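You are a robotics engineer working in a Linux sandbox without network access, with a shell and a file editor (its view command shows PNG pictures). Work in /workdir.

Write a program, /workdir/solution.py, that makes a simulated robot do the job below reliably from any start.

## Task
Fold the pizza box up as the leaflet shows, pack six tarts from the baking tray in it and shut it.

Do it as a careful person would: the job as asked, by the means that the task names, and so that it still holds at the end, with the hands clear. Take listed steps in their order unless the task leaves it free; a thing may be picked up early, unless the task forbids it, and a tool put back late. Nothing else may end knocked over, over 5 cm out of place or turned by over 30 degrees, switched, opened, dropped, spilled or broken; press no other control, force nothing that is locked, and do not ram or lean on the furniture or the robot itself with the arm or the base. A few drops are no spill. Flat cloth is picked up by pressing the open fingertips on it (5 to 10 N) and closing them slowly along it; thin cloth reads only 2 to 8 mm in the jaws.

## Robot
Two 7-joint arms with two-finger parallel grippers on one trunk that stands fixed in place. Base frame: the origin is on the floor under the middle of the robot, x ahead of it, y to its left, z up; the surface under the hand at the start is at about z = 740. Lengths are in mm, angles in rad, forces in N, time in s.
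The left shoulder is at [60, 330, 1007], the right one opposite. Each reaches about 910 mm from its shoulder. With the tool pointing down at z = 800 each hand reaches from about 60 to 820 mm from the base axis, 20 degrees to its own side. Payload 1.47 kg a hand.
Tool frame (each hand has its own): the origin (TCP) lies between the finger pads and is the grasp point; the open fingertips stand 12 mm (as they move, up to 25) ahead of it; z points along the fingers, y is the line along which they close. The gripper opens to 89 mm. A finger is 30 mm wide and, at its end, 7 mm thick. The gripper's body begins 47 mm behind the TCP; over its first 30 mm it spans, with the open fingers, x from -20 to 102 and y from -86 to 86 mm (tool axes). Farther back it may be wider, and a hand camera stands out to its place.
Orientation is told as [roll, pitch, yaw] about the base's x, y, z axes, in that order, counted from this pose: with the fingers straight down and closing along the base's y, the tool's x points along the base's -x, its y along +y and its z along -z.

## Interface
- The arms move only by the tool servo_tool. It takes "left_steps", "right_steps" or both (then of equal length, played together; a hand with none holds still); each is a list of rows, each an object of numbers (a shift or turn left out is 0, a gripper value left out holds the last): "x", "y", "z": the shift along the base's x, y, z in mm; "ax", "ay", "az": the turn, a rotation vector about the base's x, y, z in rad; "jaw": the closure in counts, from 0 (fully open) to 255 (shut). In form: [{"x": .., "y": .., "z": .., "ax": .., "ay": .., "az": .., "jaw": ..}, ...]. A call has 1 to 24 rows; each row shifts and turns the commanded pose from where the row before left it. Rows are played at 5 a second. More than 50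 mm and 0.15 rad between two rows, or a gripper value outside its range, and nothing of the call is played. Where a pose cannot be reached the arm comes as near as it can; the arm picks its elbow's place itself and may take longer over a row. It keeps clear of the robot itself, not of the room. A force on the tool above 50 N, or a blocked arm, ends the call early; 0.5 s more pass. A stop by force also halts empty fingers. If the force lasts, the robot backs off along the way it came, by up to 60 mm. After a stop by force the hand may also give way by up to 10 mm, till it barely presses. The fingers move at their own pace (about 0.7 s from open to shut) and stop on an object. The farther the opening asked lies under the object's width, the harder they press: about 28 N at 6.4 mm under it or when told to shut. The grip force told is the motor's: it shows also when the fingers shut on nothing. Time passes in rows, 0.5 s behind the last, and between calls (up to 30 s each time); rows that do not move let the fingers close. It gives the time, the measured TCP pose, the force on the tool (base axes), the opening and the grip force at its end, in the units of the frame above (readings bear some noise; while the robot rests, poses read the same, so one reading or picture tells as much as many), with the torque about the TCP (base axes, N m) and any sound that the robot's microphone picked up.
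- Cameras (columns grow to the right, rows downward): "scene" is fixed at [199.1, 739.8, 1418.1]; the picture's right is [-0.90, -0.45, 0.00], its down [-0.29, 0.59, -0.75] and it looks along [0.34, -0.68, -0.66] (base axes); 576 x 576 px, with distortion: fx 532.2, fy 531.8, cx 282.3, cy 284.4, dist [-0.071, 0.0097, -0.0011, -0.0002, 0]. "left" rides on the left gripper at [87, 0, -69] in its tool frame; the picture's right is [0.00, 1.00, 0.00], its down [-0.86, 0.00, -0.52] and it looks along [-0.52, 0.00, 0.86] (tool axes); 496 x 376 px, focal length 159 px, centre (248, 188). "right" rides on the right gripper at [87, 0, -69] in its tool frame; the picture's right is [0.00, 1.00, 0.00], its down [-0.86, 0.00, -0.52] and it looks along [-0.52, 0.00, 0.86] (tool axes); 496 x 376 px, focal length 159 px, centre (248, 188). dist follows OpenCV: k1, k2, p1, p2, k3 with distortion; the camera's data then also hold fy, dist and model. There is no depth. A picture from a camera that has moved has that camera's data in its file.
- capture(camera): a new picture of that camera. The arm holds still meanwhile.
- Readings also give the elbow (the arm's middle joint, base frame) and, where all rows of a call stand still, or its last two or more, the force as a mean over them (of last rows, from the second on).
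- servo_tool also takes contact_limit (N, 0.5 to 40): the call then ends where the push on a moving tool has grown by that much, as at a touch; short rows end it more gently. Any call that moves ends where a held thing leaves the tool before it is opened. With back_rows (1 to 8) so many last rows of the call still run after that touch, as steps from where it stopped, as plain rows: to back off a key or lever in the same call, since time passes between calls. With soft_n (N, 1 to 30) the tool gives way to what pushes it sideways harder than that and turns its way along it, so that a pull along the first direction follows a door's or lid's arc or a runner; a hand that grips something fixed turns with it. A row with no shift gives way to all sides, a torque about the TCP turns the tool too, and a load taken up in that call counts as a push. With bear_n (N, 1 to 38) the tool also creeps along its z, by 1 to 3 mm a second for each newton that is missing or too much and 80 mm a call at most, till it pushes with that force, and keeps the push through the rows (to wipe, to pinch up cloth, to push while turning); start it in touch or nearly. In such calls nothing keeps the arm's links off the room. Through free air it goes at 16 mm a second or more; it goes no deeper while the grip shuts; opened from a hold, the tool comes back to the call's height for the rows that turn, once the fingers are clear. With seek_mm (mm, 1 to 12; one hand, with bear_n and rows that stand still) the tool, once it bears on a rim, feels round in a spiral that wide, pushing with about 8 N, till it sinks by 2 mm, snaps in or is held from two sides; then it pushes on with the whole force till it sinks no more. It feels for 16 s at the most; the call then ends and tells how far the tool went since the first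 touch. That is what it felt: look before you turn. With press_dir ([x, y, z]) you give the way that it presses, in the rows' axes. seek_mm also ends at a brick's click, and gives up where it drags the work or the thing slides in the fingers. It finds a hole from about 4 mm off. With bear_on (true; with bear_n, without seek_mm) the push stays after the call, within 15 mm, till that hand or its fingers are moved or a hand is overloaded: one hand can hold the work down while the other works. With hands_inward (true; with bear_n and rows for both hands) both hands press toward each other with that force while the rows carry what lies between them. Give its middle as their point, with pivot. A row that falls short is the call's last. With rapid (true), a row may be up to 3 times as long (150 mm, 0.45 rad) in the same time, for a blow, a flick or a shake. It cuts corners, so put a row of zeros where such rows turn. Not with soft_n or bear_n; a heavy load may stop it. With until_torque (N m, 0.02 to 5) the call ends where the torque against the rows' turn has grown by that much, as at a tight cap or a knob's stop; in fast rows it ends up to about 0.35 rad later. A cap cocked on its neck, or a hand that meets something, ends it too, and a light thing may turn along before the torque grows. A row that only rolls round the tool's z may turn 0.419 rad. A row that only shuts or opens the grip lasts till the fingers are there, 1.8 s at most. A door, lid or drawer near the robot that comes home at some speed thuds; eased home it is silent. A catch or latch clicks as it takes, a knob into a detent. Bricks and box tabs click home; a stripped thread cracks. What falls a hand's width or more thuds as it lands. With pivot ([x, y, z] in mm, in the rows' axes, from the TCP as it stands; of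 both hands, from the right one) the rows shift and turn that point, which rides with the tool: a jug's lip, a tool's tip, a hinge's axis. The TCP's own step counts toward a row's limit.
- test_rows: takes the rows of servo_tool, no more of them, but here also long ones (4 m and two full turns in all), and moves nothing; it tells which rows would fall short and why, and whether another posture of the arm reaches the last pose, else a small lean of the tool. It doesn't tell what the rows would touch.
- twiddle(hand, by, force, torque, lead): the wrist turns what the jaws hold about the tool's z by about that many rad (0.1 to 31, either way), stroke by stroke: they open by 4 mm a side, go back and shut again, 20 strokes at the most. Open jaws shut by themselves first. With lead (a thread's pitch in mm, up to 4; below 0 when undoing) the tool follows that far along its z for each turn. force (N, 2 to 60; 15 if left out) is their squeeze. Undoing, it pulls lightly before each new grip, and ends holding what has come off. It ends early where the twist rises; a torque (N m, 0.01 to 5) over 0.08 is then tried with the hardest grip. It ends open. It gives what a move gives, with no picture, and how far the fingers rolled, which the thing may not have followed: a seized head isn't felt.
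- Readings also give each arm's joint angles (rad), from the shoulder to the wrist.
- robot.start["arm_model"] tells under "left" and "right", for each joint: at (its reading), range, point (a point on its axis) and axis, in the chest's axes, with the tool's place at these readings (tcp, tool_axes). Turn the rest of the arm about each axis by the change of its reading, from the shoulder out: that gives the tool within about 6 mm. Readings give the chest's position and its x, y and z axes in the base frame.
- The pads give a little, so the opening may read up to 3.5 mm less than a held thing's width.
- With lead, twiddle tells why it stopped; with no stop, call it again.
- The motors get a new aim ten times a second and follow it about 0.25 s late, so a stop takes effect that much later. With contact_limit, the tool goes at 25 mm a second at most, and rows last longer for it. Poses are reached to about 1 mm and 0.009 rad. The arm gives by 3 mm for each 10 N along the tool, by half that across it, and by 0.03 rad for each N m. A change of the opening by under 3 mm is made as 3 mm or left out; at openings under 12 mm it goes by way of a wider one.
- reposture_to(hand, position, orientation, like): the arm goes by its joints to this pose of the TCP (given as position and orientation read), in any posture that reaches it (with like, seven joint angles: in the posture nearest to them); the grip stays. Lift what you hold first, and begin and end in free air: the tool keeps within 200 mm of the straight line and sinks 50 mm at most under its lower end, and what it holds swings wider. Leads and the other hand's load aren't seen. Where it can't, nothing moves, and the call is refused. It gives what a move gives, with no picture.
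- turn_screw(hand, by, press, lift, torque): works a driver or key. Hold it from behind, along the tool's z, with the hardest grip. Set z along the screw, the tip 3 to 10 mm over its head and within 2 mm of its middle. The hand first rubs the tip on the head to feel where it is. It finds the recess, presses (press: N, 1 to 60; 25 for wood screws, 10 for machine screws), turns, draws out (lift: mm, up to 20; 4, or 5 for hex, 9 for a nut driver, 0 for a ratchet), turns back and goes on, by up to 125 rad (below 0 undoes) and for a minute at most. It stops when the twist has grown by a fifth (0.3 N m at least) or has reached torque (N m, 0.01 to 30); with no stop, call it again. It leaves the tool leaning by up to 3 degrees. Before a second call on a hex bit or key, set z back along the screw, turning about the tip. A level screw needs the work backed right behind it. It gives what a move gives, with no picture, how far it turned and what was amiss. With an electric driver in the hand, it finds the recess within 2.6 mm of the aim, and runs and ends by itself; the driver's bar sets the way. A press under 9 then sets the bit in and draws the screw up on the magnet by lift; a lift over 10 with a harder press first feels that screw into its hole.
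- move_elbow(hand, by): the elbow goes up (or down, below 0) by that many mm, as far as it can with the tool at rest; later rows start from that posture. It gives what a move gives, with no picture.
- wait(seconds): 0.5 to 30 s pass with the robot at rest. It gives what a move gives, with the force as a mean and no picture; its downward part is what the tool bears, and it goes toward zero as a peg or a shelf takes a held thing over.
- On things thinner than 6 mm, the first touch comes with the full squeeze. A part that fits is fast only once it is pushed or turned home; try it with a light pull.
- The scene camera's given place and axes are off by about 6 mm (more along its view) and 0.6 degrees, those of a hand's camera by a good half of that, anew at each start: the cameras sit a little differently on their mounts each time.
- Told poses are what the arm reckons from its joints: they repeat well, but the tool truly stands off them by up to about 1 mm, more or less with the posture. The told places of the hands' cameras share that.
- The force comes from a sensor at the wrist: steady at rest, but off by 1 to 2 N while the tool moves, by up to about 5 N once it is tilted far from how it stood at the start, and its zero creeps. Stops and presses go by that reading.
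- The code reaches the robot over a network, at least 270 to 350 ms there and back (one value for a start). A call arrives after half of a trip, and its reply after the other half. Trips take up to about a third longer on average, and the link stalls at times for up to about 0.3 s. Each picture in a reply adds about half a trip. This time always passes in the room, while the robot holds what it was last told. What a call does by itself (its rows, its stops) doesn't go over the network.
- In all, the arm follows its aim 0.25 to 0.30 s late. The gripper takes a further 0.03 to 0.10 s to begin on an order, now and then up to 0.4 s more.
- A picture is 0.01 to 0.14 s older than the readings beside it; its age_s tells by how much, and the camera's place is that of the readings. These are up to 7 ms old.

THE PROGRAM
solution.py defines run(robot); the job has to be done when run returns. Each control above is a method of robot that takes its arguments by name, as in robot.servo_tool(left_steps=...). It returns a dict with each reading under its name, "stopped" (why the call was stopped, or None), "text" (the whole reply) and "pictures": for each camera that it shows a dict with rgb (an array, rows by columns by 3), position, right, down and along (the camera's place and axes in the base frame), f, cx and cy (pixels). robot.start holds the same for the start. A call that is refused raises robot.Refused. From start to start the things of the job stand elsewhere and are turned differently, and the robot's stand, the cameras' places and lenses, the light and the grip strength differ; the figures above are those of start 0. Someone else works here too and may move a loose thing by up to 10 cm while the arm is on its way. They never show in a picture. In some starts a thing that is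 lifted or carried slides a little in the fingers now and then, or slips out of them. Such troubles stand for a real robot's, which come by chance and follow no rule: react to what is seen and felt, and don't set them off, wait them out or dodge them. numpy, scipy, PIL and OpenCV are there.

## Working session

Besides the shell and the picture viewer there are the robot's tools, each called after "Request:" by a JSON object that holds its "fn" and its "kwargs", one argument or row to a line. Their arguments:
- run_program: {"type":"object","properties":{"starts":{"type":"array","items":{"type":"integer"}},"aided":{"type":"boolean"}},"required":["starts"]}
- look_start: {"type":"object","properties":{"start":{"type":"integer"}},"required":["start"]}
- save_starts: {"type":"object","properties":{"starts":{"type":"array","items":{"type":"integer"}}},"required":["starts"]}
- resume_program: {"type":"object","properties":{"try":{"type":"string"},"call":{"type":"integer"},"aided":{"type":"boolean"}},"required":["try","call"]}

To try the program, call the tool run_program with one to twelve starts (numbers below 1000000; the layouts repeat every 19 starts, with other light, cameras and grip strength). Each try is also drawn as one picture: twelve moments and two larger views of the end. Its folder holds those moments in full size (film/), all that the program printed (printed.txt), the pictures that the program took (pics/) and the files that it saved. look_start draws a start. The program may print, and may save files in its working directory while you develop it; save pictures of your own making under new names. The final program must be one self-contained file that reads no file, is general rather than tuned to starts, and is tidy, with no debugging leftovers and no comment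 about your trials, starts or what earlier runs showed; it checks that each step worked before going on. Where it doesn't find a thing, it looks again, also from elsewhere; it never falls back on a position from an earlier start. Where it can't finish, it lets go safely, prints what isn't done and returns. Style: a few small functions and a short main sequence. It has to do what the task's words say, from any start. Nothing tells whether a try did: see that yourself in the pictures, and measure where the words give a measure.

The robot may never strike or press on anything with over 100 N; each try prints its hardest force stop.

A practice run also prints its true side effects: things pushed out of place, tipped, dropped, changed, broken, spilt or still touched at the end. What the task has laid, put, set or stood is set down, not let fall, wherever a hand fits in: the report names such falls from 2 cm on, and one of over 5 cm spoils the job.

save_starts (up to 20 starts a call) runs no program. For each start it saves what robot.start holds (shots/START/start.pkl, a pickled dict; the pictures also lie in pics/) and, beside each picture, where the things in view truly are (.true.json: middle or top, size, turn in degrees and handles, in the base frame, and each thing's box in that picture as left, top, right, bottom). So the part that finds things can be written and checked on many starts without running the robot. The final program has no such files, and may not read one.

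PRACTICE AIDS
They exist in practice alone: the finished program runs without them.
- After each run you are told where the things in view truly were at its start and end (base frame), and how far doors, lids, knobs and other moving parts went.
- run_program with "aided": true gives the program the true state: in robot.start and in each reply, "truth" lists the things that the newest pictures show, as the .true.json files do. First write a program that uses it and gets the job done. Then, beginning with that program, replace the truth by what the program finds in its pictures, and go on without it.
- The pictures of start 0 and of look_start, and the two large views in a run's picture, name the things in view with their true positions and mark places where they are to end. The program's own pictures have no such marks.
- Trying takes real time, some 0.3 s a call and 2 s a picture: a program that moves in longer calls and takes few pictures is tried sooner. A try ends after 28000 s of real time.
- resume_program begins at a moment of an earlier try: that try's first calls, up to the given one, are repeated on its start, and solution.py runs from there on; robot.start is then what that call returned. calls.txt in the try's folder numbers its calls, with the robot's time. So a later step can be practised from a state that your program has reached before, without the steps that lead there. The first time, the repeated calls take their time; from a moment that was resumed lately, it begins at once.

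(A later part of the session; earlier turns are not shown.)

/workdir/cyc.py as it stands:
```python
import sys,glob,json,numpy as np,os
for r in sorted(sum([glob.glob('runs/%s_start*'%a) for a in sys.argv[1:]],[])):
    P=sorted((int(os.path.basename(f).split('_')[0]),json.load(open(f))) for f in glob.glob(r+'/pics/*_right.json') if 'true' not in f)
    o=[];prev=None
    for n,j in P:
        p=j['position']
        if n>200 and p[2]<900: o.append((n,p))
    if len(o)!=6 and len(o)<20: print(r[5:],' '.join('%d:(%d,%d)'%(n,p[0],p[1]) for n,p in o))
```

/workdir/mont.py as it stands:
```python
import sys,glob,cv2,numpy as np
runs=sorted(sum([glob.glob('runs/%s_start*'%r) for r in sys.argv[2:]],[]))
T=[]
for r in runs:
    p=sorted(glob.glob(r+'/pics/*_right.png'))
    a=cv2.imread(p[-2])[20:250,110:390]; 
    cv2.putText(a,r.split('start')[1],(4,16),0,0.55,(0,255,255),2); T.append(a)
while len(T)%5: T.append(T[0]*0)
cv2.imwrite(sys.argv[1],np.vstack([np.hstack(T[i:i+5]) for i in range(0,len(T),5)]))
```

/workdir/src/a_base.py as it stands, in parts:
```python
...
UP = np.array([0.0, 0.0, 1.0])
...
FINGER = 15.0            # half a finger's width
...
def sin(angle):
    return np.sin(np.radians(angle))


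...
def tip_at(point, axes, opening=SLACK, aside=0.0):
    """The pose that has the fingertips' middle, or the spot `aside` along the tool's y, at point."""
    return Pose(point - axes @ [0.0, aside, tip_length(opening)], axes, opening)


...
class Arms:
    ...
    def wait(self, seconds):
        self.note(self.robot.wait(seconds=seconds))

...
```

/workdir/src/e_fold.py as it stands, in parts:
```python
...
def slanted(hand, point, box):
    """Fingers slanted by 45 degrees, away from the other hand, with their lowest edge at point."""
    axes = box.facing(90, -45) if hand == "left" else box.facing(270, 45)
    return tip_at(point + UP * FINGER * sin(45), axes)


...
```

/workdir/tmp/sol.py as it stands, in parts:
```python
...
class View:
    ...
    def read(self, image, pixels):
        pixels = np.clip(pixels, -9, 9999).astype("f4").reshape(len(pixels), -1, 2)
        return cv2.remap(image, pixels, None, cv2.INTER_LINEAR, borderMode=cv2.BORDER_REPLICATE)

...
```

Request:
{"fn": "run_program", "kwargs": {
  "starts": [240043,240044,240045,240046,240047,240048,240049]
}}

```text
start 240043: the program ran to its end; ended at 1066 s after 478 calls; force stops 0; side effects: none; picture: runs/139_start240043/film.png
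truly, at the start (base frame, mm): pizza box middle [528.0, 144.0, 741.0], turned -20.0 degrees; tart middle [676.0, -207.0, 754.0], turned 18.0 degrees; pizza box inside top [529.0, 146.0, 743.0], turned -20.0 degrees; tart middle [588.0, -128.0, 754.0], turned -153.0 degrees; tart middle [592.0, -211.0, 754.0], turned -96.0 degrees; tart middle [504.0, -132.0, 754.0], turned 93.0 degrees; tart middle [672.0, -125.0, 754.0], turned -39.0 degrees; tart middle [508.0, -215.0, 754.0], turned 150.0 degrees; pizza box left side middle [416.0, 185.0, 741.0], turned to 0.0 degrees (shut 90.0, open 0.0); pizza box left front ear middle [373.0, 65.0, 741.0], turned to -0.0 degrees (shut 90.0, open 0.0); pizza box front wall middle [486.0, 27.0, 741.0], turned to -0.0 degrees (shut 90.0, open 0.0); pizza box wall top middle [477.0, 3.0, 741.0], turned to 0.0 degrees (shut 90.0, open 0.0); pizza box inner wall middle [469.0, -21.0, 741.0], turned to 0.0 degrees (shut 90.0, open 0.0); pizza box left back ear middle [459.0, 301.0, 741.0], turned to 0.0 degrees (shut 90.0, open 0.0); pizza box back wall middle [571.0, 261.0, 741.0], turned to -0.0 degrees (shut 90.0, open 0.0); pizza box right side middle [640.0, 103.0, 741.0], turned to 0.0 degrees (shut 90.0, open 0.0)
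truly, at the end (base frame, mm): pizza box middle [438.0, 58.0, 741.0], turned 0.0 degrees; tart middle [493.0, 106.0, 753.0], turned 93.0 degrees; pizza box inside top [438.0, 60.0, 743.0], turned 0.0 degrees; tart middle [382.0, 107.0, 753.0], turned 150.0 degrees; pizza box wall top middle [437.0, -41.0, 786.0], turned to 92.1 degrees (shut 90.0, open 0.0); pizza box front wall middle [437.0, -44.0, 764.0], turned to 89.4 degrees (shut 90.0, open 0.0); pizza box inner wall middle [437.0, -37.0, 764.0], turned to 87.0 degrees (shut 90.0, open 0.0); pizza box lid flap middle [437.0, -32.0, 762.0], turned to 85.0 degrees (shut 90.0, open 0.0); pizza box lid middle [438.0, 65.0, 783.0], turned to 94.6 degrees (shut 90.0, open 0.0); pizza box left lid wing middle [346.0, 63.0, 765.0], turned to 90.6 degrees (shut 90.0, open 0.0); pizza box left side middle [342.0, 59.0, 764.0], turned to 90.1 degrees (shut 90.0, open 0.0); pizza box right lid wing middle [530.0, 62.0, 765.0], turned to 91.0 degrees (shut 90.0, open 0.0); pizza box right side middle [535.0, 57.0, 764.0], turned to 90.0 degrees (shut 90.0, open 0.0); pizza box left back ear middle [368.0, 157.0, 764.0], turned to 89.4 degrees (shut 90.0, open 0.0); pizza box back wall middle [439.0, 161.0, 764.0], turned to 87.3 degrees (shut 90.0, open 0.0); pizza box right back ear middle [510.0, 156.0, 764.0], turned to 89.4 degrees (shut 90.0, open 0.0)
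truly, parts that move: pizza box left side turns from 90 (shut) to 0 (open) degrees: 0 at the start, -0.1 to 152.3 on the way, 90.1 at the end; pizza box left front ear turns from 90 (shut) to 0 (open) degrees: -0 at the start, -51.1 to 150.4 on the way, 89.6 at the end; pizza box front wall turns from 90 (shut) to 0 (open) degrees: -0 at the start, -0 to 90.7 on the way, 89.4 at the end; pizza box wall top turns from 90 (shut) to 0 (open) degrees: 0 at the start, 0 to 98.5 on the way, 92.1 at the end; pizza box inner wall turns from 90 (shut) to 0 (open) degrees: 0 at the start, 0 to 109.3 on the way, 87 at the end; pizza box left back ear turns from 90 (shut) to 0 (open) degrees: 0 at the start, -51.1 to 152.1 on the way, 89.4 at the end; pizza box back wall turns from 90 (shut) to 0 (open) degrees: -0 at the start, -2.5 to 90.6 on the way, 87.3 at the end; pizza box right side turns from 90 (shut) to 0 (open) degrees: 0 at the start, 0 to 158.4 on the way, 90 at the end
The box is folded, packed with six tarts and shut.

start 240044: the program ran to its end; ended at 1087 s after 482 calls; force stops 0; side effects: none; picture: runs/139_start240044/film.png
truly, at the start (base frame, mm): pizza box middle [575.0, 205.0, 741.0], turned -23.0 degrees; tart middle [581.0, -73.0, 754.0], turned -154.0 degrees; pizza box inside top [576.0, 207.0, 743.0], turned -23.0 degrees; tart middle [583.0, -156.0, 754.0], turned -97.0 degrees; tart middle [499.0, -159.0, 754.0], turned 149.0 degrees; tart middle [667.0, -154.0, 754.0], turned 17.0 degrees; tart middle [665.0, -71.0, 754.0], turned -40.0 degrees; tart middle [497.0, -76.0, 754.0], turned 92.0 degrees; baking tray middle [582.0, -115.0, 744.0], turned 92.0 degrees; pizza box left front ear middle [416.0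, 136.0, 741.0], turned to -0.0 degrees (shut 90.0, open 0.0); pizza box left side middle [466.0, 252.0, 741.0], turned to 0.0 degrees (shut 90.0, open 0.0); rinse arm middle [605.0, -310.0, 762.0], turned 0.0 degrees; pizza box front wall middle [526.0, 91.0, 741.0], turned to -0.0 degrees (shut 90.0, open 0.0); pizza box wall top middle [516.0, 67.0, 741.0], turned to 0.0 degrees (shut 90.0, open 0.0); pizza box inner wall middle [506.0, 44.0, 741.0], turned to 0.0 degrees (shut 90.0, open 0.0); pizza box left back ear middle [515.0, 366.0, 741.0], turned to 0.0 degrees (shut 90.0, open 0.0)
truly, at the end (base frame, mm): pizza box middle [440.0, 115.0, 741.0], turned 0.0 degrees; tart middle [497.0, 165.0, 753.0], turned 92.0 degrees; pizza box inside top [440.0, 116.0, 743.0], turned 0.0 degrees; tart middle [385.0, 165.0, 753.0], turned 149.0 degrees; pizza box wall top middle [440.0, 16.0, 786.0], turned to 92.3 degrees (shut 90.0, open 0.0); pizza box front wall middle [440.0, 13.0, 764.0], turned to 89.4 degrees (shut 90.0, open 0.0); pizza box inner wall middle [440.0, 20.0, 764.0], turned to 86.8 degrees (shut 90.0, open 0.0); pizza box lid flap middle [440.0, 25.0, 762.0], turned to 85.0 degrees (shut 90.0, open 0.0); pizza box lid middle [440.0, 122.0, 783.0], turned to 94.6 degrees (shut 90.0, open 0.0); pizza box right front ear middle [508.0, 16.0, 764.0], turned to 89.6 degrees (shut 90.0, open 0.0); pizza box left lid wing middle [348.0, 119.0, 766.0], turned to 92.6 degrees (shut 90.0, open 0.0); pizza box left side middle [343.0, 115.0, 764.0], turned to 90.0 degrees (shut 90.0, open 0.0); pizza box right lid wing middle [531.0, 119.0, 766.0], turned to 91.6 degrees (shut 90.0, open 0.0); pizza box right side middle [536.0, 115.0, 764.0], turned to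 90.0 degrees (shut 90.0, open 0.0); pizza box left back ear middle [369.0, 213.0, 764.0], turned to 89.4 degrees (shut 90.0, open 0.0); pizza box back wall middle [440.0, 217.0, 764.0], turned to 87.3 degrees (shut 90.0, open 0.0)
truly, parts that move: pizza box left front ear turns from 90 (shut) to 0 (open) degrees: -0 at the start, -59.1 to 153.7 on the way, 89.6 at the end; pizza box left side turns from 90 (shut) to 0 (open) degrees: 0 at the start, 0 to 154.6 on the way, 90 at the end; pizza box front wall turns from 90 (shut) to 0 (open) degrees: -0 at the start, -0 to 90.7 on the way, 89.4 at the end; pizza box wall top turns from 90 (shut) to 0 (open) degrees: 0 at the start, 0 to 98.4 on the way, 92.3 at the end; pizza box inner wall turns from 90 (shut) to 0 (open) degrees: 0 at the start, 0 to 109.1 on the way, 86.8 at the end; pizza box left back ear turns from 90 (shut) to 0 (open) degrees: 0 at the start, -59.1 to 149.6 on the way, 89.4 at the end; pizza box left lid wing turns from 90 (shut) to 0 (open) degrees: 0 at the start, -0.7 to 157.3 on the way, 92.6 at the end; pizza box lid turns from 90 (shut) to 0 (open) degrees: 0 at the start, -3.3 to 94.6 on the way, 94.6 at the end
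The box is folded, packed with six tarts and shut.

start 240045: the program ran to its end; ended at 1030 s after 460 calls; force stops 0; side effects: none; picture: runs/139_start240045/film.png
truly, at the start (base frame, mm): pizza box middle [562.0, 315.0, 741.0], turned -16.0 degrees; tart middle [565.0, -17.0, 754.0], turned -160.0 degrees; pizza box inside top [563.0, 317.0, 743.0], turned -16.0 degrees; tart middle [482.0, -12.0, 754.0], turned 86.0 degrees; tart middle [560.0, -100.0, 754.0], turned -103.0 degrees; tart middle [644.0, -105.0, 754.0], turned 11.0 degrees; tart middle [649.0, -22.0, 754.0], turned -46.0 degrees; tart middle [476.0, -95.0, 754.0], turned 143.0 degrees; rinse arm middle [605.0, -260.0, 762.0], turned 0.0 degrees; baking tray middle [563.0, -59.0, 744.0], turned 86.0 degrees; wash arm middle [605.0, -335.0, 764.0], turned 0.0 degrees; pizza box left front ear middle [413.0, 225.0, 741.0], turned to -0.0 degrees (shut 90.0, open 0.0); wash nozzle middle [495.0, -415.0, 764.0], turned -90.0 degrees; pizza box wall top middle [521.0, 170.0, 741.0], turned to 0.0 degrees (shut 90.0, open 0.0); pizza box front wall middle [528.0, 195.0, 741.0], turned to -0.0 degrees (shut 90.0, open 0.0); pizza box inner wall middle [515.0, 146.0, 741.0], turned to 0.0 degrees (shut 90.0, open 0.0)
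truly, at the end (base frame, mm): pizza box middle [439.0, 171.0, 741.0], turned -1.0 degrees; tart middle [498.0, 218.0, 753.0], turned 144.0 degrees; pizza box inside top [439.0, 172.0, 743.0], turned -1.0 degrees; tart middle [383.0, 221.0, 753.0], turned 86.0 degrees; tart middle [438.0, 126.0, 753.0], turned -45.0 degrees; pizza box wall top middle [438.0, 72.0, 786.0], turned to 92.2 degrees (shut 90.0, open 0.0); pizza box front wall middle [438.0, 69.0, 764.0], turned to 89.4 degrees (shut 90.0, open 0.0); pizza box lid flap middle [438.0, 80.0, 765.0], turned to 85.8 degrees (shut 90.0, open 0.0); pizza box inner wall middle [438.0, 76.0, 764.0], turned to 86.9 degrees (shut 90.0, open 0.0); pizza box lid middle [439.0, 178.0, 785.0], turned to 93.8 degrees (shut 90.0, open 0.0); pizza box left lid wing middle [348.0, 176.0, 767.0], turned to 92.2 degrees (shut 90.0, open 0.0); pizza box left side middle [342.0, 172.0, 764.0], turned to 90.0 degrees (shut 90.0, open 0.0); pizza box right lid wing middle [530.0, 174.0, 767.0], turned to 93.9 degrees (shut 90.0, open 0.0); pizza box right side middle [535.0, 170.0, 764.0], turned to 90.0 degrees (shut 90.0, open 0.0); pizza box left back ear middle [369.0, 270.0, 764.0], turned to 89.4 degrees (shut 90.0, open 0.0); pizza box back wall middle [440.0, 273.0, 764.0], turned to 87.3 degrees (shut 90.0, open 0.0)
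truly, parts that move: pizza box left front ear turns from 90 (shut) to 0 (open) degrees: -0 at the start, -57.9 to 151.1 on the way, 89.6 at the end; pizza box wall top turns from 90 (shut) to 0 (open) degrees: 0 at the start, 0 to 98.5 on the way, 92.2 at the end; pizza box front wall turns from 90 (shut) to 0 (open) degrees: -0 at the start, -0 to 90.7 on the way, 89.4 at the end; pizza box inner wall turns from 90 (shut) to 0 (open) degrees: 0 at the start, 0 to 109.2 on the way, 86.9 at the end; pizza box left back ear turns from 90 (shut) to 0 (open) degrees: 0 at the start, -57.8 to 149.1 on the way, 89.4 at the end; pizza box left lid wing turns from 90 (shut) to 0 (open) degrees: 0 at the start, -0.8 to 156.7 on the way, 92.2 at the end; pizza box left side turns from 90 (shut) to 0 (open) degrees: 0 at the start, 0 to 154.2 on the way, 90 at the end; pizza box back wall turns from 90 (shut) to 0 (open) degrees: -0 at the start, -2.5 to 90.5 on the way, 87.3 at the end
The box is folded, packed with six tarts and shut.

start 240046: the program ran to its end; ended at 1118 s after 490 calls; force stops 1, the hardest at 50 N; side effects: none; picture: runs/139_start240046/film.png
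truly, at the start (base frame, mm): pizza box middle [590.0, 131.0, 741.0], turned 0.0 degrees; tart middle [659.0, -205.0, 754.0], turned 14.0 degrees; pizza box inside top [590.0, 132.0, 743.0], turned 0.0 degrees; tart middle [661.0, -122.0, 754.0], turned -43.0 degrees; tart middle [493.0, -118.0, 754.0], turned 89.0 degrees; tart middle [577.0, -120.0, 754.0], turned -157.0 degrees; tart middle [491.0, -201.0, 754.0], turned 146.0 degrees; tart middle [575.0, -203.0, 754.0], turned -100.0 degrees; pizza box left side middle [471.0, 130.0, 741.0], turned to 0.0 degrees (shut 90.0, open 0.0); pizza box left back ear middle [471.0, 254.0, 741.0], turned to 0.0 degrees (shut 90.0, open 0.0); pizza box left front ear middle [472.0, 3.0, 741.0], turned to -0.0 degrees (shut 90.0, open 0.0); pizza box back wall middle [590.0, 255.0, 741.0], turned to -0.0 degrees (shut 90.0, open 0.0); pizza box front wall middle [591.0, 6.0, 741.0], turned to -0.0 degrees (shut 90.0, open 0.0); pizza box wall top middle [591.0, -20.0, 741.0], turned to 0.0 degrees (shut 90.0, open 0.0); pizza box inner wall middle [591.0, -45.0, 741.0], turned to 0.0 degrees (shut 90.0, open 0.0); baking tray middle [576.0, -162.0, 744.0], turned 89.0 degrees
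truly, at the end (base frame, mm): pizza box middle [438.0, 62.0, 741.0], turned 0.0 degrees; tart middle [494.0, 110.0, 753.0], turned 146.0 degrees; pizza box inside top [438.0, 64.0, 743.0], turned 0.0 degrees; tart middle [382.0, 112.0, 753.0], turned 88.0 degrees; pizza box wall top middle [437.0, -36.0, 786.0], turned to 92.0 degrees (shut 90.0, open 0.0); pizza box front wall middle [437.0, -40.0, 764.0], turned to 89.4 degrees (shut 90.0, open 0.0); pizza box inner wall middle [437.0, -33.0, 764.0], turned to 87.1 degrees (shut 90.0, open 0.0); pizza box lid flap middle [437.0, -28.0, 763.0], turned to 85.2 degrees (shut 90.0, open 0.0); pizza box lid middle [438.0, 69.0, 784.0], turned to 94.4 degrees (shut 90.0, open 0.0); pizza box left lid wing middle [346.0, 67.0, 766.0], turned to 91.6 degrees (shut 90.0, open 0.0); pizza box left side middle [341.0, 62.0, 764.0], turned to 89.9 degrees (shut 90.0, open 0.0); pizza box right lid wing middle [528.0, 67.0, 766.0], turned to 94.5 degrees (shut 90.0, open 0.0); pizza box right side middle [534.0, 62.0, 764.0], turned to 90.0 degrees (shut 90.0, open 0.0); pizza box left back ear middle [367.0, 161.0, 764.0], turned to 89.4 degrees (shut 90.0, open 0.0); pizza box back wall middle [438.0, 165.0, 764.0], turned to 87.3 degrees (shut 90.0, open 0.0); baking tray middle [576.0, -162.0, 744.0], turned 89.0 degrees
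truly, parts that move: pizza box left side turns from 90 (shut) to 0 (open) degrees: 0 at the start, 0 to 152.3 on the way, 89.9 at the end; pizza box left back ear turns from 90 (shut) to 0 (open) degrees: 0 at the start, -51 to 150.2 on the way, 89.4 at the end; pizza box left front ear turns from 90 (shut) to 0 (open) degrees: -0 at the start, -51.1 to 151 on the way, 89.6 at the end; pizza box back wall turns from 90 (shut) to 0 (open) degrees: -0 at the start, -2.4 to 90.5 on the way, 87.3 at the end; pizza box front wall turns from 90 (shut) to 0 (open) degrees: -0 at the start, -0 to 90.7 on the way, 89.4 at the end; pizza box wall top turns from 90 (shut) to 0 (open) degrees: 0 at the start, 0 to 98.5 on the way, 92 at the end; pizza box inner wall turns from 90 (shut) to 0 (open) degrees: 0 at the start, 0 to 109.4 on the way, 87.1 at the end; pizza box left lid wing turns from 90 (shut) to 0 (open) degrees: 0 at the start, 0 to 154.7 on the way, 91.6 at the end
Letting go: a move was stopped: stopped in row 7 (right hand): the force on the tool passed its limit at 50 N (the readings are from after the stop); the commanded pose is now the measured one
The box is folded, packed with six tarts and shut.

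start 240047: the program ran to its end; ended at 1167 s after 513 calls; force stops 0; side effects: none; picture: runs/139_start240047/film.png
truly, at the start (base frame, mm): pizza box middle [528.0, 202.0, 741.0], turned 25.0 degrees; tart middle [549.0, -77.0, 754.0], turned -155.0 degrees; pizza box inside top [527.0, 203.0, 743.0], turned 25.0 degrees; tart middle [551.0, -160.0, 754.0], turned -98.0 degrees; tart middle [467.0, -161.0, 754.0], turned 148.0 degrees; tart middle [635.0, -158.0, 754.0], turned 16.0 degrees; tart middle [465.0, -78.0, 754.0], turned 91.0 degrees; tart middle [633.0, -75.0, 754.0], turned -41.0 degrees; pizza box left side middle [420.0, 151.0, 741.0], turned to 0.0 degrees (shut 90.0, open 0.0); pizza box left front ear middle [475.0, 36.0, 741.0], turned to -0.0 degrees (shut 90.0, open 0.0); pizza box front wall middle [581.0, 90.0, 741.0], turned to -0.0 degrees (shut 90.0, open 0.0); pizza box wall top middle [592.0, 66.0, 741.0], turned to 0.0 degrees (shut 90.0, open 0.0); pizza box left back ear middle [367.0, 262.0, 741.0], turned to 0.0 degrees (shut 90.0, open 0.0); pizza box inner wall middle [603.0, 43.0, 741.0], turned to 0.0 degrees (shut 90.0, open 0.0); pizza box back wall middle [474.0, 314.0, 741.0], turned to -0.0 degrees (shut 90.0, open 0.0); pizza box right side middle [635.0, 253.0, 741.0], turned to 0.0 degrees (shut 90.0, open 0.0)
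truly, at the end (base frame, mm): pizza box middle [436.0, 104.0, 741.0], turned 0.0 degrees; tart middle [491.0, 154.0, 753.0], turned 91.0 degrees; pizza box inside top [436.0, 106.0, 743.0], turned 0.0 degrees; tart middle [381.0, 153.0, 753.0], turned 149.0 degrees; pizza box wall top middle [436.0, 6.0, 786.0], turned to 92.1 degrees (shut 90.0, open 0.0); pizza box front wall middle [436.0, 2.0, 764.0], turned to 89.4 degrees (shut 90.0, open 0.0); pizza box inner wall middle [436.0, 10.0, 764.0], turned to 87.0 degrees (shut 90.0, open 0.0); pizza box lid flap middle [436.0, 14.0, 762.0], turned to 85.0 degrees (shut 90.0, open 0.0); pizza box lid middle [436.0, 111.0, 783.0], turned to 94.6 degrees (shut 90.0, open 0.0); pizza box left lid wing middle [345.0, 109.0, 766.0], turned to 92.6 degrees (shut 90.0, open 0.0); pizza box left side middle [339.0, 104.0, 764.0], turned to 90.0 degrees (shut 90.0, open 0.0); pizza box right lid wing middle [527.0, 109.0, 766.0], turned to 91.0 degrees (shut 90.0, open 0.0); pizza box right side middle [532.0, 104.0, 764.0], turned to 90.1 degrees (shut 90.0, open 0.0); pizza box left back ear middle [365.0, 203.0, 764.0], turned to 89.4 degrees (shut 90.0, open 0.0); pizza box back wall middle [436.0, 207.0, 764.0], turned to 87.3 degrees (shut 90.0, open 0.0); baking tray middle [550.0, -118.0, 744.0], turned 91.0 degrees
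truly, parts that move: pizza box left side turns from 90 (shut) to 0 (open) degrees: 0 at the start, 0 to 152.7 on the way, 90 at the end; pizza box left front ear turns from 90 (shut) to 0 (open) degrees: -0 at the start, -52.5 to 151.4 on the way, 89.6 at the end; pizza box front wall turns from 90 (shut) to 0 (open) degrees: -0 at the start, -0 to 90.7 on the way, 89.4 at the end; pizza box wall top turns from 90 (shut) to 0 (open) degrees: 0 at the start, 0 to 98.5 on the way, 92.1 at the end; pizza box left back ear turns from 90 (shut) to 0 (open) degrees: 0 at the start, -52.4 to 148.1 on the way, 89.4 at the end; pizza box inner wall turns from 90 (shut) to 0 (open) degrees: 0 at the start, 0 to 109.6 on the way, 87 at the end; pizza box back wall turns from 90 (shut) to 0 (open) degrees: -0 at the start, -2.4 to 90.5 on the way, 87.3 at the end; pizza box right side turns from 90 (shut) to 0 (open) degrees: 0 at the start, -0.1 to 158.8 on the way, 90.1 at the end
A tart has slipped out of the jaws; looking for it.
The box is folded, packed with six tarts and shut.

start 240048: the program ran to its end; ended at 1030 s after 463 calls; force stops 0; side effects: none; picture: runs/139_start240048/film.png
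truly, at the start (base frame, mm): pizza box middle [503.0, 220.0, 741.0], turned 5.0 degrees; tart middle [573.0, -72.0, 754.0], turned -152.0 degrees; pizza box inside top [503.0, 222.0, 743.0], turned 5.0 degrees; tart middle [662.0, -150.0, 754.0], turned 19.0 degrees; tart middle [579.0, -155.0, 754.0], turned -95.0 degrees; tart middle [657.0, -67.0, 754.0], turned -38.0 degrees; tart middle [489.0, -78.0, 754.0], turned 94.0 degrees; tart middle [495.0, -161.0, 754.0], turned 151.0 degrees; pizza box left side middle [384.0, 211.0, 741.0], turned to 0.0 degrees (shut 90.0, open 0.0); pizza box left front ear middle [394.0, 85.0, 741.0], turned to -0.0 degrees (shut 90.0, open 0.0); pizza box left back ear middle [375.0, 334.0, 741.0], turned to 0.0 degrees (shut 90.0, open 0.0); pizza box front wall middle [513.0, 96.0, 741.0], turned to -0.0 degrees (shut 90.0, open 0.0); baking tray middle [576.0, -114.0, 744.0], turned 94.0 degrees; pizza box back wall middle [493.0, 344.0, 741.0], turned to -0.0 degrees (shut 90.0, open 0.0); pizza box wall top middle [515.0, 71.0, 741.0], turned to 0.0 degrees (shut 90.0, open 0.0); pizza box inner wall middle [517.0, 45.0, 741.0], turned to 0.0 degrees (shut 90.0, open 0.0)
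truly, at the end (base frame, mm): pizza box middle [439.0, 117.0, 741.0], turned -1.0 degrees; tart middle [495.0, 166.0, 753.0], turned 94.0 degrees; pizza box inside top [439.0, 119.0, 743.0], turned -1.0 degrees; tart middle [384.0, 165.0, 753.0], turned 152.0 degrees; pizza box wall top middle [438.0, 18.0, 786.0], turned to 92.0 degrees (shut 90.0, open 0.0); pizza box front wall middle [438.0, 15.0, 764.0], turned to 89.4 degrees (shut 90.0, open 0.0); pizza box inner wall middle [438.0, 22.0, 764.0], turned to 87.1 degrees (shut 90.0, open 0.0); pizza box lid flap middle [438.0, 27.0, 762.0], turned to 85.2 degrees (shut 90.0, open 0.0); pizza box lid middle [439.0, 124.0, 784.0], turned to 94.4 degrees (shut 90.0, open 0.0); pizza box left lid wing middle [347.0, 122.0, 766.0], turned to 91.9 degrees (shut 90.0, open 0.0); pizza box left side middle [342.0, 118.0, 764.0], turned to 90.1 degrees (shut 90.0, open 0.0); pizza box right lid wing middle [530.0, 120.0, 766.0], turned to 94.4 degrees (shut 90.0, open 0.0); pizza box right side middle [535.0, 116.0, 764.0], turned to 90.3 degrees (shut 90.0, open 0.0); pizza box left back ear middle [369.0, 216.0, 764.0], turned to 89.4 degrees (shut 90.0, open 0.0); pizza box back wall middle [440.0, 219.0, 764.0], turned to 87.3 degrees (shut 90.0, open 0.0); pizza box right back ear middle [511.0, 215.0, 764.0], turned to 89.4 degrees (shut 90.0, open 0.0)
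truly, parts that move: pizza box left side turns from 90 (shut) to 0 (open) degrees: 0 at the start, 0 to 152.5 on the way, 90.1 at the end; pizza box left front ear turns from 90 (shut) to 0 (open) degrees: -0 at the start, -51.8 to 149.8 on the way, 89.6 at the end; pizza box left back ear turns from 90 (shut) to 0 (open) degrees: 0 at the start, -51.7 to 150.6 on the way, 89.4 at the end; pizza box front wall turns from 90 (shut) to 0 (open) degrees: -0 at the start, -0 to 90.7 on the way, 89.4 at the end; pizza box back wall turns from 90 (shut) to 0 (open) degrees: -0 at the start, -2.4 to 90.5 on the way, 87.3 at the end; pizza box wall top turns from 90 (shut) to 0 (open) degrees: 0 at the start, 0 to 98.5 on the way, 92 at the end; pizza box inner wall turns from 90 (shut) to 0 (open) degrees: 0 at the start, 0 to 109 on the way, 87.1 at the end; pizza box lid flap turns from 90 (shut) to 0 (open) degrees: 0 at the start, -1.9 to 114.2 on the way, 85.2 at the end
The box is folded, packed with six tarts and shut.

start 240049: the program ran to its end; ended at 1066 s after 462 calls; force stops 0; side effects: none; picture: runs/139_start240049/film.png
truly, at the start (base frame, mm): pizza box middle [647.0, 189.0, 741.0], turned 1.0 degrees; tart middle [578.0, -125.0, 754.0], turned -154.0 degrees; pizza box inside top [647.0, 191.0, 743.0], turned 1.0 degrees; tart middle [497.0, -211.0, 754.0], turned 149.0 degrees; tart middle [662.0, -122.0, 754.0], turned -40.0 degrees; tart middle [494.0, -128.0, 754.0], turned 92.0 degrees; tart middle [581.0, -208.0, 754.0], turned -97.0 degrees; tart middle [664.0, -205.0, 754.0], turned 17.0 degrees; pizza box left side middle [527.0, 187.0, 741.0], turned to 0.0 degrees (shut 90.0, open 0.0); pizza box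 left back ear middle [526.0, 311.0, 741.0], turned to 0.0 degrees (shut 90.0, open 0.0); baking tray middle [579.0, -167.0, 744.0], turned 92.0 degrees; rinse arm middle [655.0, -360.0, 762.0], turned 0.0 degrees; pizza box left front ear middle [529.0, 61.0, 741.0], turned to -0.0 degrees (shut 90.0, open 0.0); pizza box back wall middle [645.0, 313.0, 741.0], turned to -0.0 degrees (shut 90.0, open 0.0); wash arm middle [655.0, -435.0, 764.0], turned 0.0 degrees; wash nozzle middle [545.0, -515.0, 764.0], turned -90.0 degrees
truly, at the end (base frame, mm): pizza box middle [438.0, 57.0, 741.0], turned 0.0 degrees; tart middle [498.0, 106.0, 753.0], turned 92.0 degrees; pizza box inside top [438.0, 59.0, 743.0], turned 0.0 degrees; tart middle [385.0, 107.0, 753.0], turned 150.0 degrees; pizza box wall top middle [438.0, -42.0, 786.0], turned to 91.9 degrees (shut 90.0, open 0.0); pizza box front wall middle [438.0, -45.0, 764.0], turned to 89.4 degrees (shut 90.0, open 0.0); pizza box inner wall middle [438.0, -38.0, 764.0], turned to 87.2 degrees (shut 90.0, open 0.0); pizza box lid flap middle [438.0, -33.0, 762.0], turned to 85.2 degrees (shut 90.0, open 0.0); pizza box lid middle [438.0, 64.0, 784.0], turned to 94.4 degrees (shut 90.0, open 0.0); pizza box right front ear middle [506.0, -42.0, 764.0], turned to 89.6 degrees (shut 90.0, open 0.0); pizza box left lid wing middle [347.0, 62.0, 766.0], turned to 90.8 degrees (shut 90.0, open 0.0); pizza box left side middle [342.0, 57.0, 764.0], turned to 90.0 degrees (shut 90.0, open 0.0); pizza box right lid wing middle [530.0, 61.0, 766.0], turned to 91.4 degrees (shut 90.0, open 0.0); pizza box right side middle [535.0, 57.0, 764.0], turned to 90.1 degrees (shut 90.0, open 0.0); pizza box left back ear middle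 [368.0, 156.0, 764.0], turned to 89.4 degrees (shut 90.0, open 0.0); pizza box back wall middle [439.0, 160.0, 764.0], turned to 87.3 degrees (shut 90.0, open 0.0)
truly, parts that move: pizza box left side turns from 90 (shut) to 0 (open) degrees: 0 at the start, 0 to 152.4 on the way, 90 at the end; pizza box left back ear turns from 90 (shut) to 0 (open) degrees: 0 at the start, -51.7 to 149.6 on the way, 89.4 at the end; pizza box left front ear turns from 90 (shut) to 0 (open) degrees: -0 at the start, -51.8 to 153.4 on the way, 89.6 at the end; pizza box back wall turns from 90 (shut) to 0 (open) degrees: -0 at the start, -2.4 to 90.5 on the way, 87.3 at the end; pizza box left lid wing turns from 90 (shut) to 0 (open) degrees: 0 at the start, -1.5 to 155.9 on the way, 90.8 at the end; pizza box lid flap turns from 90 (shut) to 0 (open) degrees: 0 at the start, -3.8 to 114.7 on the way, 85.2 at the end; pizza box lid turns from 90 (shut) to 0 (open) degrees: 0 at the start, -1.6 to 94.4 on the way, 94.4 at the end; pizza box inner wall turns from 90 (shut) to 0 (open) degrees: 0 at the start, 0 to 109.8 on the way, 87.2 at the end
The box is folded, packed with six tarts and shut.
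```

```bash
cd /workdir && python3 mont.py m139.png 139; python3 cyc.py 139; head -3 runs/139_start240046/calls.txt | cut -c1-200; grep -n -i -B3 -A1 "limit at 50" runs/139_start240046/calls.txt | cut -c1-220; for d in runs/139_*; do echo $d $(grep -c "wait.*5" $d/calls.txt); done
```

```text
139_start240047 378:(551,-75) 401:(552,-158) 424:(637,-76) 448:(639,-159) 460:(622,-73) 483:(721,-75) 508:(722,-74) 531:(722,-158)
1 0.2 s capture
2 6.1 s reposture_to
3 9.7 s reposture_to
runs/139_start240043 0
runs/139_start240044 0
runs/139_start240045 0
runs/139_start240046 0
runs/139_start240047 0
runs/139_start240048 0
runs/139_start240049 0
```

View /workdir/m139.png

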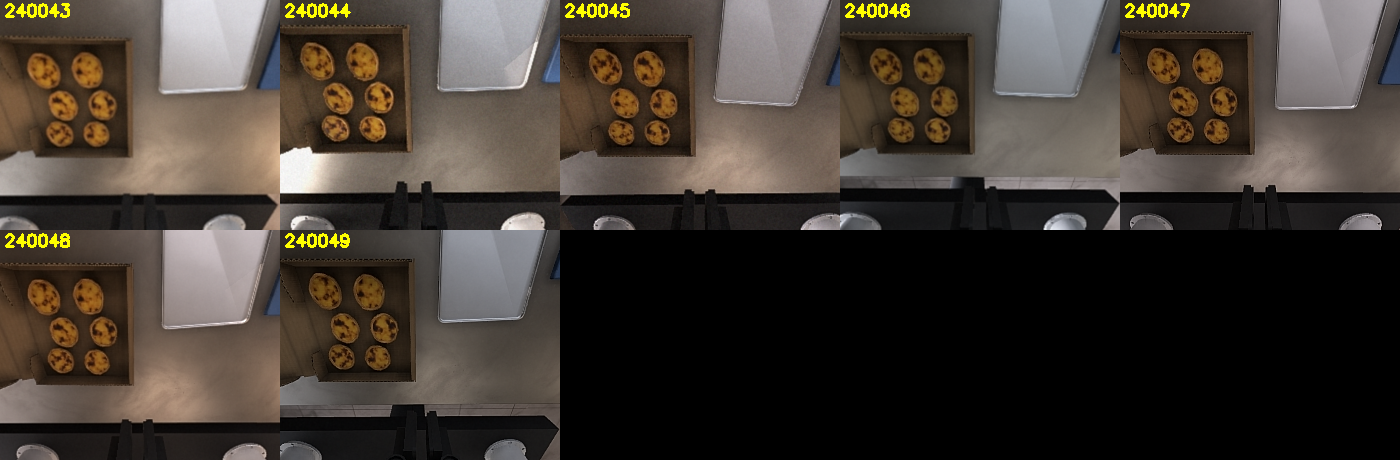

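```bash
cd /workdir && ls runs/139_start240046; sed -n 44,100p runs/139_start240046/calls.txt | cut -c1-100 | paste - - - 
```

```text
calls.txt
film
film.png
pics
printed.txt
solution.py
44 98.7 s servo_tool	45 100.0 s servo_tool	46 101.4 s servo_tool
47 103.1 s servo_tool	48 103.5 s capture	49 105.3 s servo_tool
50 105.8 s capture	51 110.4 s servo_tool	52 113.7 s servo_tool
53 116.7 s servo_tool	54 118.8 s servo_tool	55 120.5 s servo_tool
56 123.3 s servo_tool	57 125.0 s servo_tool	58 128.2 s servo_tool
59 131.2 s reposture_to	60 133.9 s reposture_to	61 136.2 s servo_tool
62 139.6 s servo_tool	63 140.0 s capture	64 144.3 s servo_tool
65 146.3 s servo_tool	66 151.6 s servo_tool	67 152.8 s servo_tool
68 154.2 s servo_tool	69 155.9 s servo_tool	70 156.2 s capture
71 158.1 s servo_tool	72 158.6 s capture	73 163.3 s servo_tool
74 166.6 s servo_tool	75 169.5 s servo_tool	76 173.6 s servo_tool
77 175.8 s servo_tool	78 177.1 s servo_tool	79 182.8 s servo_tool
80 185.5 s servo_tool	81 186.8 s servo_tool	82 188.1 s servo_tool
83 189.4 s servo_tool	84 200.3 s wait	85 203.2 s servo_tool
86 204.3 s servo_tool	87 206.2 s servo_tool	88 206.6 s capture
89 209.2 s servo_tool	90 209.5 s capture	91 214.4 s servo_tool
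92 217.9 s servo_tool	93 220.9 s servo_tool	94 225.1 s servo_tool
95 227.3 s servo_tool	96 229.4 s servo_tool	97 235.1 s servo_tool
98 237.8 s servo_tool	99 239.1 s servo_tool	100 240.4 s servo_tool
```

```bash
cd /workdir && ./mk "KEEP=False" "SHOWQ=True" "STOP=2"
```

```text
(no output)
```

Request:
{"fn": "run_program", "kwargs": {
  "starts": [240046,1904],
  "aided": true
}}

```text
start 240046: the program ran to its end; ended at 256 s after 101 calls; force stops 1, the hardest at 50 N; side effects: pizza box is still touched; picture: runs/140_start240046/film.png
truly, at the start (base frame, mm): pizza box middle [590.0, 131.0, 741.0], turned 0.0 degrees; tart middle [659.0, -205.0, 754.0], turned 14.0 degrees; pizza box inside top [590.0, 132.0, 743.0], turned 0.0 degrees; tart middle [661.0, -122.0, 754.0], turned -43.0 degrees; tart middle [493.0, -118.0, 754.0], turned 89.0 degrees; tart middle [577.0, -120.0, 754.0], turned -157.0 degrees; tart middle [491.0, -201.0, 754.0], turned 146.0 degrees; tart middle [575.0, -203.0, 754.0], turned -100.0 degrees; pizza box left side middle [471.0, 130.0, 741.0], turned to 0.0 degrees (shut 90.0, open 0.0); pizza box left back ear middle [471.0, 254.0, 741.0], turned to 0.0 degrees (shut 90.0, open 0.0); pizza box left front ear middle [472.0, 3.0, 741.0], turned to -0.0 degrees (shut 90.0, open 0.0); pizza box back wall middle [590.0, 255.0, 741.0], turned to -0.0 degrees (shut 90.0, open 0.0); pizza box front wall middle [591.0, 6.0, 741.0], turned to -0.0 degrees (shut 90.0, open 0.0); pizza box wall top middle [591.0, -20.0, 741.0], turned to 0.0 degrees (shut 90.0, open 0.0); pizza box inner wall middle [591.0, -45.0, 741.0], turned to 0.0 degrees (shut 90.0, open 0.0); baking tray middle [576.0, -162.0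, 744.0], turned 89.0 degrees
truly, at the end (base frame, mm): pizza box middle [456.0, 163.0, 741.0], turned -14.0 degrees; pizza box inside top [456.0, 165.0, 743.0], turned -14.0 degrees; pizza box front wall middle [425.0, 43.0, 742.0], turned to 0.1 degrees (shut 90.0, open 0.0); pizza box right side middle [547.0, 140.0, 764.0], turned to 95.1 degrees (shut 90.0, open 0.0); pizza box wall top middle [418.0, 18.0, 742.0], turned to -0.0 degrees (shut 90.0, open 0.0); pizza box right front ear middle [536.0, 19.0, 766.0], turned to -41.7 degrees (shut 90.0, open 0.0); pizza box left side middle [364.0, 187.0, 764.0], turned to 93.1 degrees (shut 90.0, open 0.0); pizza box inner wall middle [412.0, -7.0, 742.0], turned to -0.0 degrees (shut 90.0, open 0.0); pizza box left front ear middle [317.0, 74.0, 765.0], turned to -35.0 degrees (shut 90.0, open 0.0); pizza box back wall middle [487.0, 284.0, 742.0], turned to 0.1 degrees (shut 90.0, open 0.0); pizza box right back ear middle [593.0, 249.0, 765.0], turned to -41.7 degrees (shut 90.0, open 0.0); pizza box left back ear middle [379.0, 306.0, 765.0], turned to -35.1 degrees (shut 90.0, open 0.0); pizza box lid middle [517.0, 399.0, 742.0], turned to -0.1 degrees (shut 90.0, open 0.0); pizza box right lid wing middle [623.0, 375.0, 742.0], turned to 0.1 degrees (shut 90.0, open 0.0); pizza box left lid wing middle [411.0, 429.0, 742.0], turned to 0.0 degrees (shut 90.0, open 0.0); pizza box lid flap middle [545.0, 510.0, 742.0], turned to 0.0 degrees (shut 90.0, open 0.0)
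truly, parts that move: pizza box left side turns from 90 (shut) to 0 (open) degrees: 0 at the start, 0 to 155.9 on the way, 93.1 at the end; pizza box left back ear turns from 90 (shut) to 0 (open) degrees: 0 at the start, -63.4 to 0.2 on the way, -35.1 at the end; pizza box left front ear turns from 90 (shut) to 0 (open) degrees: -0 at the start, -63.5 to -0 on the way, -35 at the end; pizza box back wall turns from 90 (shut) to 0 (open) degrees: -0 at the start, -0 to 0.1 on the way, 0.1 at the end; pizza box front wall turns from 90 (shut) to 0 (open) degrees: -0 at the start, -0 to 0.3 on the way, 0.1 at the end; pizza box wall top turns from 90 (shut) to 0 (open) degrees: 0 at the start, 0 to 0 on the way, -0 at the end; pizza box inner wall turns from 90 (shut) to 0 (open) degrees: 0 at the start, 0 to 0 on the way, -0 at the end; pizza box left lid wing turns from 90 (shut) to 0 (open) degrees: 0 at the start, 0 to 0 on the way, 0 at the end
Letting go: a move was stopped: stopped in row 6 (right hand): the force on the tool passed its limit at 50 N (t

start 1904: the program ran to its end; ended at 318 s after 126 calls; force stops 0; side effects: pizza box is still touched; picture: runs/140_start1904/film.png
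truly, at the start (base frame, mm): pizza box middle [428.0, 122.0, 741.0], turned 25.0 degrees; tart middle [534.0, -142.0, 754.0], turned 80.0 degrees; pizza box inside top [428.0, 123.0, 743.0], turned 25.0 degrees; tart middle [601.0, -238.0, 754.0], turned -109.0 degrees; tart middle [699.0, -172.0, 754.0], turned -52.0 degrees; tart middle [616.0, -157.0, 754.0], turned -166.0 degrees; tart middle [684.0, -253.0, 754.0], turned 5.0 degrees; tart middle [519.0, -223.0, 754.0], turned 137.0 degrees; pizza box right side middle [536.0, 172.0, 741.0], turned to 0.0 degrees (shut 90.0, open 0.0); pizza box right front ear middle [590.0, 57.0, 741.0], turned to -0.0 degrees (shut 90.0, open 0.0); pizza box front wall middle [481.0, 9.0, 741.0], turned to -0.0 degrees (shut 90.0, open 0.0); pizza box wall top middle [492.0, -14.0, 741.0], turned to 0.0 degrees (shut 90.0, open 0.0); pizza box inner wall middle [502.0, -37.0, 741.0], turned to 0.0 degrees (shut 90.0, open 0.0); pizza box right back ear middle [484.0, 284.0, 741.0], turned to 0.0 degrees (shut 90.0, open 0.0); pizza box back wall middle [376.0, 234.0, 741.0], turned to -0.0 degrees (shut 90.0, open 0.0); pizza box left side middle [320.0, 71.0, 741.0], turned to 0.0 degrees (shut 90.0, open 0.0)
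truly, at the end (base frame, mm): pizza box middle [489.0, 147.0, 741.0], turned -15.0 degrees; tart middle [534.0, -142.0, 754.0], turned 80.0 degrees; pizza box inside top [489.0, 149.0, 743.0], turned -15.0 degrees; tart middle [601.0, -238.0, 754.0], turned -109.0 degrees; tart middle [699.0, -172.0, 754.0], turned -52.0 degrees; tart middle [616.0, -157.0, 754.0], turned -166.0 degrees; tart middle [684.0, -253.0, 754.0], turned 5.0 degrees; tart middle [519.0, -223.0, 754.0], turned 137.0 degrees; pizza box front wall middle [457.0, 27.0, 742.0], turned to 0.0 degrees (shut 90.0, open 0.0); pizza box right side middle [580.0, 124.0, 764.0], turned to 95.1 degrees (shut 90.0, open 0.0); pizza box wall top middle [451.0, 2.0, 742.0], turned to -0.0 degrees (shut 90.0, open 0.0); pizza box right front ear middle [568.0, 3.0, 766.0], turned to -41.5 degrees (shut 90.0, open 0.0); pizza box left side middle [396.0, 172.0, 764.0], turned to 91.0 degrees (shut 90.0, open 0.0); pizza box inner wall middle [444.0, -22.0, 742.0], turned to -0.0 degrees (shut 90.0, open 0.0); pizza box left front ear middle [352.0, 56.0, 764.0], turned to -27.7 degrees (shut 90.0, open 0.0); pizza box back wall middle [520.0, 268.0, 742.0], turned to 0.1 degrees (shut 90.0, open 0.0)
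truly, parts that move: pizza box right side turns from 90 (shut) to 0 (open) degrees: 0 at the start, -0.1 to 159.1 on the way, 95.1 at the end; pizza box right front ear turns from 90 (shut) to 0 (open) degrees: -0 at the start, -73.6 to 0.2 on the way, -41.5 at the end; pizza box front wall turns from 90 (shut) to 0 (open) degrees: -0 at the start, -0 to 0.1 on the way, 0 at the end; pizza box wall top turns from 90 (shut) to 0 (open) degrees: 0 at the start, 0 to 0 on the way, -0 at the end; pizza box inner wall turns from 90 (shut) to 0 (open) degrees: 0 at the start, 0 to 0 on the way, -0 at the end; pizza box right back ear turns from 90 (shut) to 0 (open) degrees: 0 at the start, -73.5 to 0.4 on the way, -41.5 at the end; pizza box back wall turns from 90 (shut) to 0 (open) degrees: -0 at the start, -0 to 0.1 on the way, 0.1 at the end; pizza box left side turns from 90 (shut) to 0 (open) degrees: 0 at the start, 0 to 152.6 on the way, 91 at the end
```

```bash
cd /workdir && for d in runs/140_*; do echo $d; awk '/=== STEP 1/,/=== STEP 2/' $d/log.txt | grep -E " R |STOP|PRINT" | cut -c1-190 | head -24; done
```

```text
runs/140_start1904
82  R 422,51,889 F0,0,0 w9.5 q 1.4 0.3 -0.7 1.9 0.2 1.0 0.9    
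84  R 490,93,850 F0,0,0 w9.5 q 0.6 0.4 0.2 2.1 1.5 0.3 -2.0    
85  R 490,93,775 F0,0,0 w9.5 q 0.5 0.6 0.2 2.0 1.8 0.3 -2.3    
86  R 489,92,770 F1,1,29 w9.5 q 0.5 0.6 0.2 2.0 1.9 0.4 -2.5    
87  R 487,93,769 F-1,-0,31 w12.5 q 0.5 0.6 0.2 2.0 1.9 0.4 -2.5    
88  R 487,93,770 F1,1,29 w8.0 q 0.5 0.6 0.2 2.0 1.9 0.4 -2.5    
95  L 337,187,765 F-11,3,7 w8.0 q 0.2 -0.0 0.3 2.8 0.0 0.4 0.2 R 486,93,769 F6,-1,30 w8.0 q 0.6 0.6 0.2 2.0 2.0 0.3 -2.5    box=488,147,741,y-15,t0
96  L 354,184,800 F-15,4,9 w8.0 q 0.2 -0.1 0.3 2.7 0.1 0.6 0.2 R 483,93,770 F6,-3,33 w7.5 q 0.6 0.6 0.2 2.0 2.0 0.3 -2.5    LS=51 box=489,148,741,y-15,t0
97  L 330,190,768 F-1,0,0 w8.0 q 0.2 -0.1 0.3 2.8 0.1 0.4 0.2 R 485,93,770 F-2,1,32 w7.2 q 0.5 0.6 0.2 2.0 1.9 0.4 -2.5    LS=22
98  L 342,239,768 F0,0,0 w8.0 q 0.1 -0.1 0.2 2.9 0.0 0.4 0.0 R 485,93,770 F5,-2,33 w7.5 q 0.6 0.6 0.2 2.0 2.0 0.3 -2.5    
106  R 485,93,770 F-2,1,31 w7.2 q 0.5 0.6 0.2 2.0 1.9 0.4 -2.5    
113  L 640,107,765 F9,-2,8 w7.5 q 0.3 0.8 0.1 1.6 -0.1 0.8 0.2 R 488,92,770 F-5,4,29 w7.5 q 0.5 0.6 0.2 2.0 1.9 0.4 -2.4    
114  L 624,112,799 F15,-4,9 w7.5 q 0.3 0.6 0.1 1.7 -0.1 0.8 0.2 R 488,92,770 F-9,6,29 w8.5 q 0.5 0.6 0.2 2.0 1.8 0.4 -2.4    RS=49 box=488,148,741,y-15,t0
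115  L 648,106,769 F0,0,0 w8.0 q 0.3 0.8 0.1 1.5 -0.1 0.9 0.2 R 487,92,770 F0,0,31 w6.8 q 0.5 0.6 0.2 2.0 1.9 0.4 -2.5    RS=22
116  L 660,154,768 F-0,0,0 w8.0 q 0.2 0.8 0.1 1.5 -0.1 0.9 0.1 R 488,92,770 F-6,4,29 w7.5 q 0.5 0.6 0.2 2.0 1.9 0.4 -2.4    
124  R 488,92,770 F0,0,31 w6.8 q 0.5 0.6 0.2 2.0 1.9 0.4 -2.5    
runs/140_start240046
34  R 388,67,889 F0,0,0 w8.9 q 1.5 0.3 -0.7 2.0 0.2 0.9 1.0    
36  R 456,109,850 F0,0,-0 w8.9 q 0.6 0.4 0.2 2.1 1.6 0.3 -2.0    
37  R 456,109,776 F1,0,0 w8.9 q 0.6 0.5 0.2 2.0 1.9 0.3 -2.4    
38  R 456,107,770 F2,0,28 w8.9 q 0.6 0.6 0.2 2.0 2.0 0.3 -2.5    box=456,163,741,y-15,t0
39  R 456,107,770 F1,1,30 w8.9 q 0.6 0.6 0.2 2.0 2.1 0.3 -2.5    
40  R 456,107,770 F1,0,31 w8.9 q 0.6 0.6 0.2 2.0 2.1 0.3 -2.5    
47  L 305,201,765 F-10,2,5 w8.5 q 0.5 -0.1 -0.0 2.9 -0.0 0.4 0.2 R 455,107,770 F6,-2,32 w10.0 q 0.6 0.6 0.2 2.0 2.1 0.3 -2.6    
48  L 321,197,801 F-14,5,10 w8.5 q 0.5 -0.2 -0.0 2.8 -0.0 0.6 0.2 R 454,108,770 F10,-4,31 w10.7 q 0.7 0.6 0.2 2.0 2.1 0.3 -2.6    LS=53
49  L 297,202,777 F0,0,0 w8.5 q 0.5 -0.2 -0.0 3.0 -0.0 0.4 0.2 R 455,107,771 F1,-1,2 w7.8 q 0.6 0.5 0.2 2.0 2.0 0.3 -2.5 STOP row 6 (right): force on tool passed its lim   LS=23 box=456,163,
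PRINT Letting go: a move was stopped: stopped in row 6 (right hand): the force on the tool passed its limit at 50 N (the readings are from after the stop); the commanded pose is now the meas
52  R 454,108,772 F1,0,0 w8.1 q 0.6 0.5 0.2 2.0 2.0 0.3 -2.5    
53  R 437,44,989 F1,0,-1 w8.1 q 0.5 -0.1 0.2 2.3 1.2 0.5 -1.6    
54 reposture_to R 430,-300,1019 F1,0,0 w8.1 q 1.1 -0.6 -0.8 2.2 -0.4 1.4 -0.3    
57  R 389,67,889 F1,0,0 w8.1 q 1.4 0.3 -0.6 2.0 0.2 0.9 1.0    
59  R 457,109,851 F0,-0,0 w8.1 q 0.3 0.4 0.6 2.1 1.6 0.2 -2.1    
60  R 457,108,775 F1,0,0 w8.1 q 0.4 0.6 0.5 2.0 2.0 0.2 -2.5    
61  R 456,108,770 F4,2,26 w8.1 q 0.4 0.6 0.4 2.0 2.1 0.2 -2.6    
62  R 457,108,770 F1,1,30 w8.1 q 0.4 0.6 0.4 2.0 2.1 0.2 -2.6    
63  R 456,108,770 F1,0,31 w8.1 q 0.4 0.6 0.4 2.0 2.1 0.2 -2.6    
70  L 308,201,765 F-4,2,2 w8.5 q 0.5 -0.1 -0.0 2.9 -0.0 0.4 0.2 R 456,108,770 F8,-2,30 w9.2 q 0.4 0.6 0.4 2.0 2.1 0.2 -2.7    
71  L 328,195,799 F-4,0,-3 w8.5 q 0.5 -0.2 -0.0 2.8 -0.0 0.5 0.2 R 454,109,770 F10,-4,31 w10.4 q 0.4 0.6 0.4 2.0 2.1 0.2 -2.7    LS=64
72  L 300,203,769 F0,0,0 w8.5 q 0.5 -0.2 -0.0 2.9 -0.0 0.4 0.2 R 456,108,770 F0,0,31 w8.5 q 0.4 0.6 0.4 2.0 2.1 0.2 -2.6    LS=30
73  L 313,251,768 F0,0,0 w8.5 q 0.4 -0.2 -0.1 3.0 -0.1 0.4 0.1 R 455,108,770 F7,-4,33 w9.2 q 0.4 0.6 0.4 2.0 2.1 0.2 -2.7    
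81  R 455,108,770 F-0,1,31 w8.5 q 0.4 0.6 0.4 2.0 2.1 0.2 -2.6    
```

```bash
cd /workdir && python3 - <<'E'
p='src/e_fold.py'; s=open(p).read()
s=s.replace("    return tip_at(point + UP * FINGER * sin(45), axes)","    return tip_at(point + UP * FINGER * sin(45), axes, 0.0)")
open(p,'w').write(s)
E
grep -n "slanted" src/*.py; grep "STEP 1" runs/140_*/log.txt; ./mk "KEEP=False" "RESUME=('140_start240046',1)" "STOP=4"
```

```text
src/e_fold.py:5:def slanted(hand, point, box):
src/e_fold.py:6:    """Fingers slanted by 45 degrees, away from the other hand, with their lowest edge at point."""
src/e_fold.py:77:        contact = slanted(hand, box.at(0, 10, CARD) if hand == "left" else box.at(15, -35, CARD), box)
runs/140_start1904/log.txt:=== STEP 1 fold the sides up call 80
runs/140_start240046/log.txt:=== STEP 1 fold the sides up call 32
```

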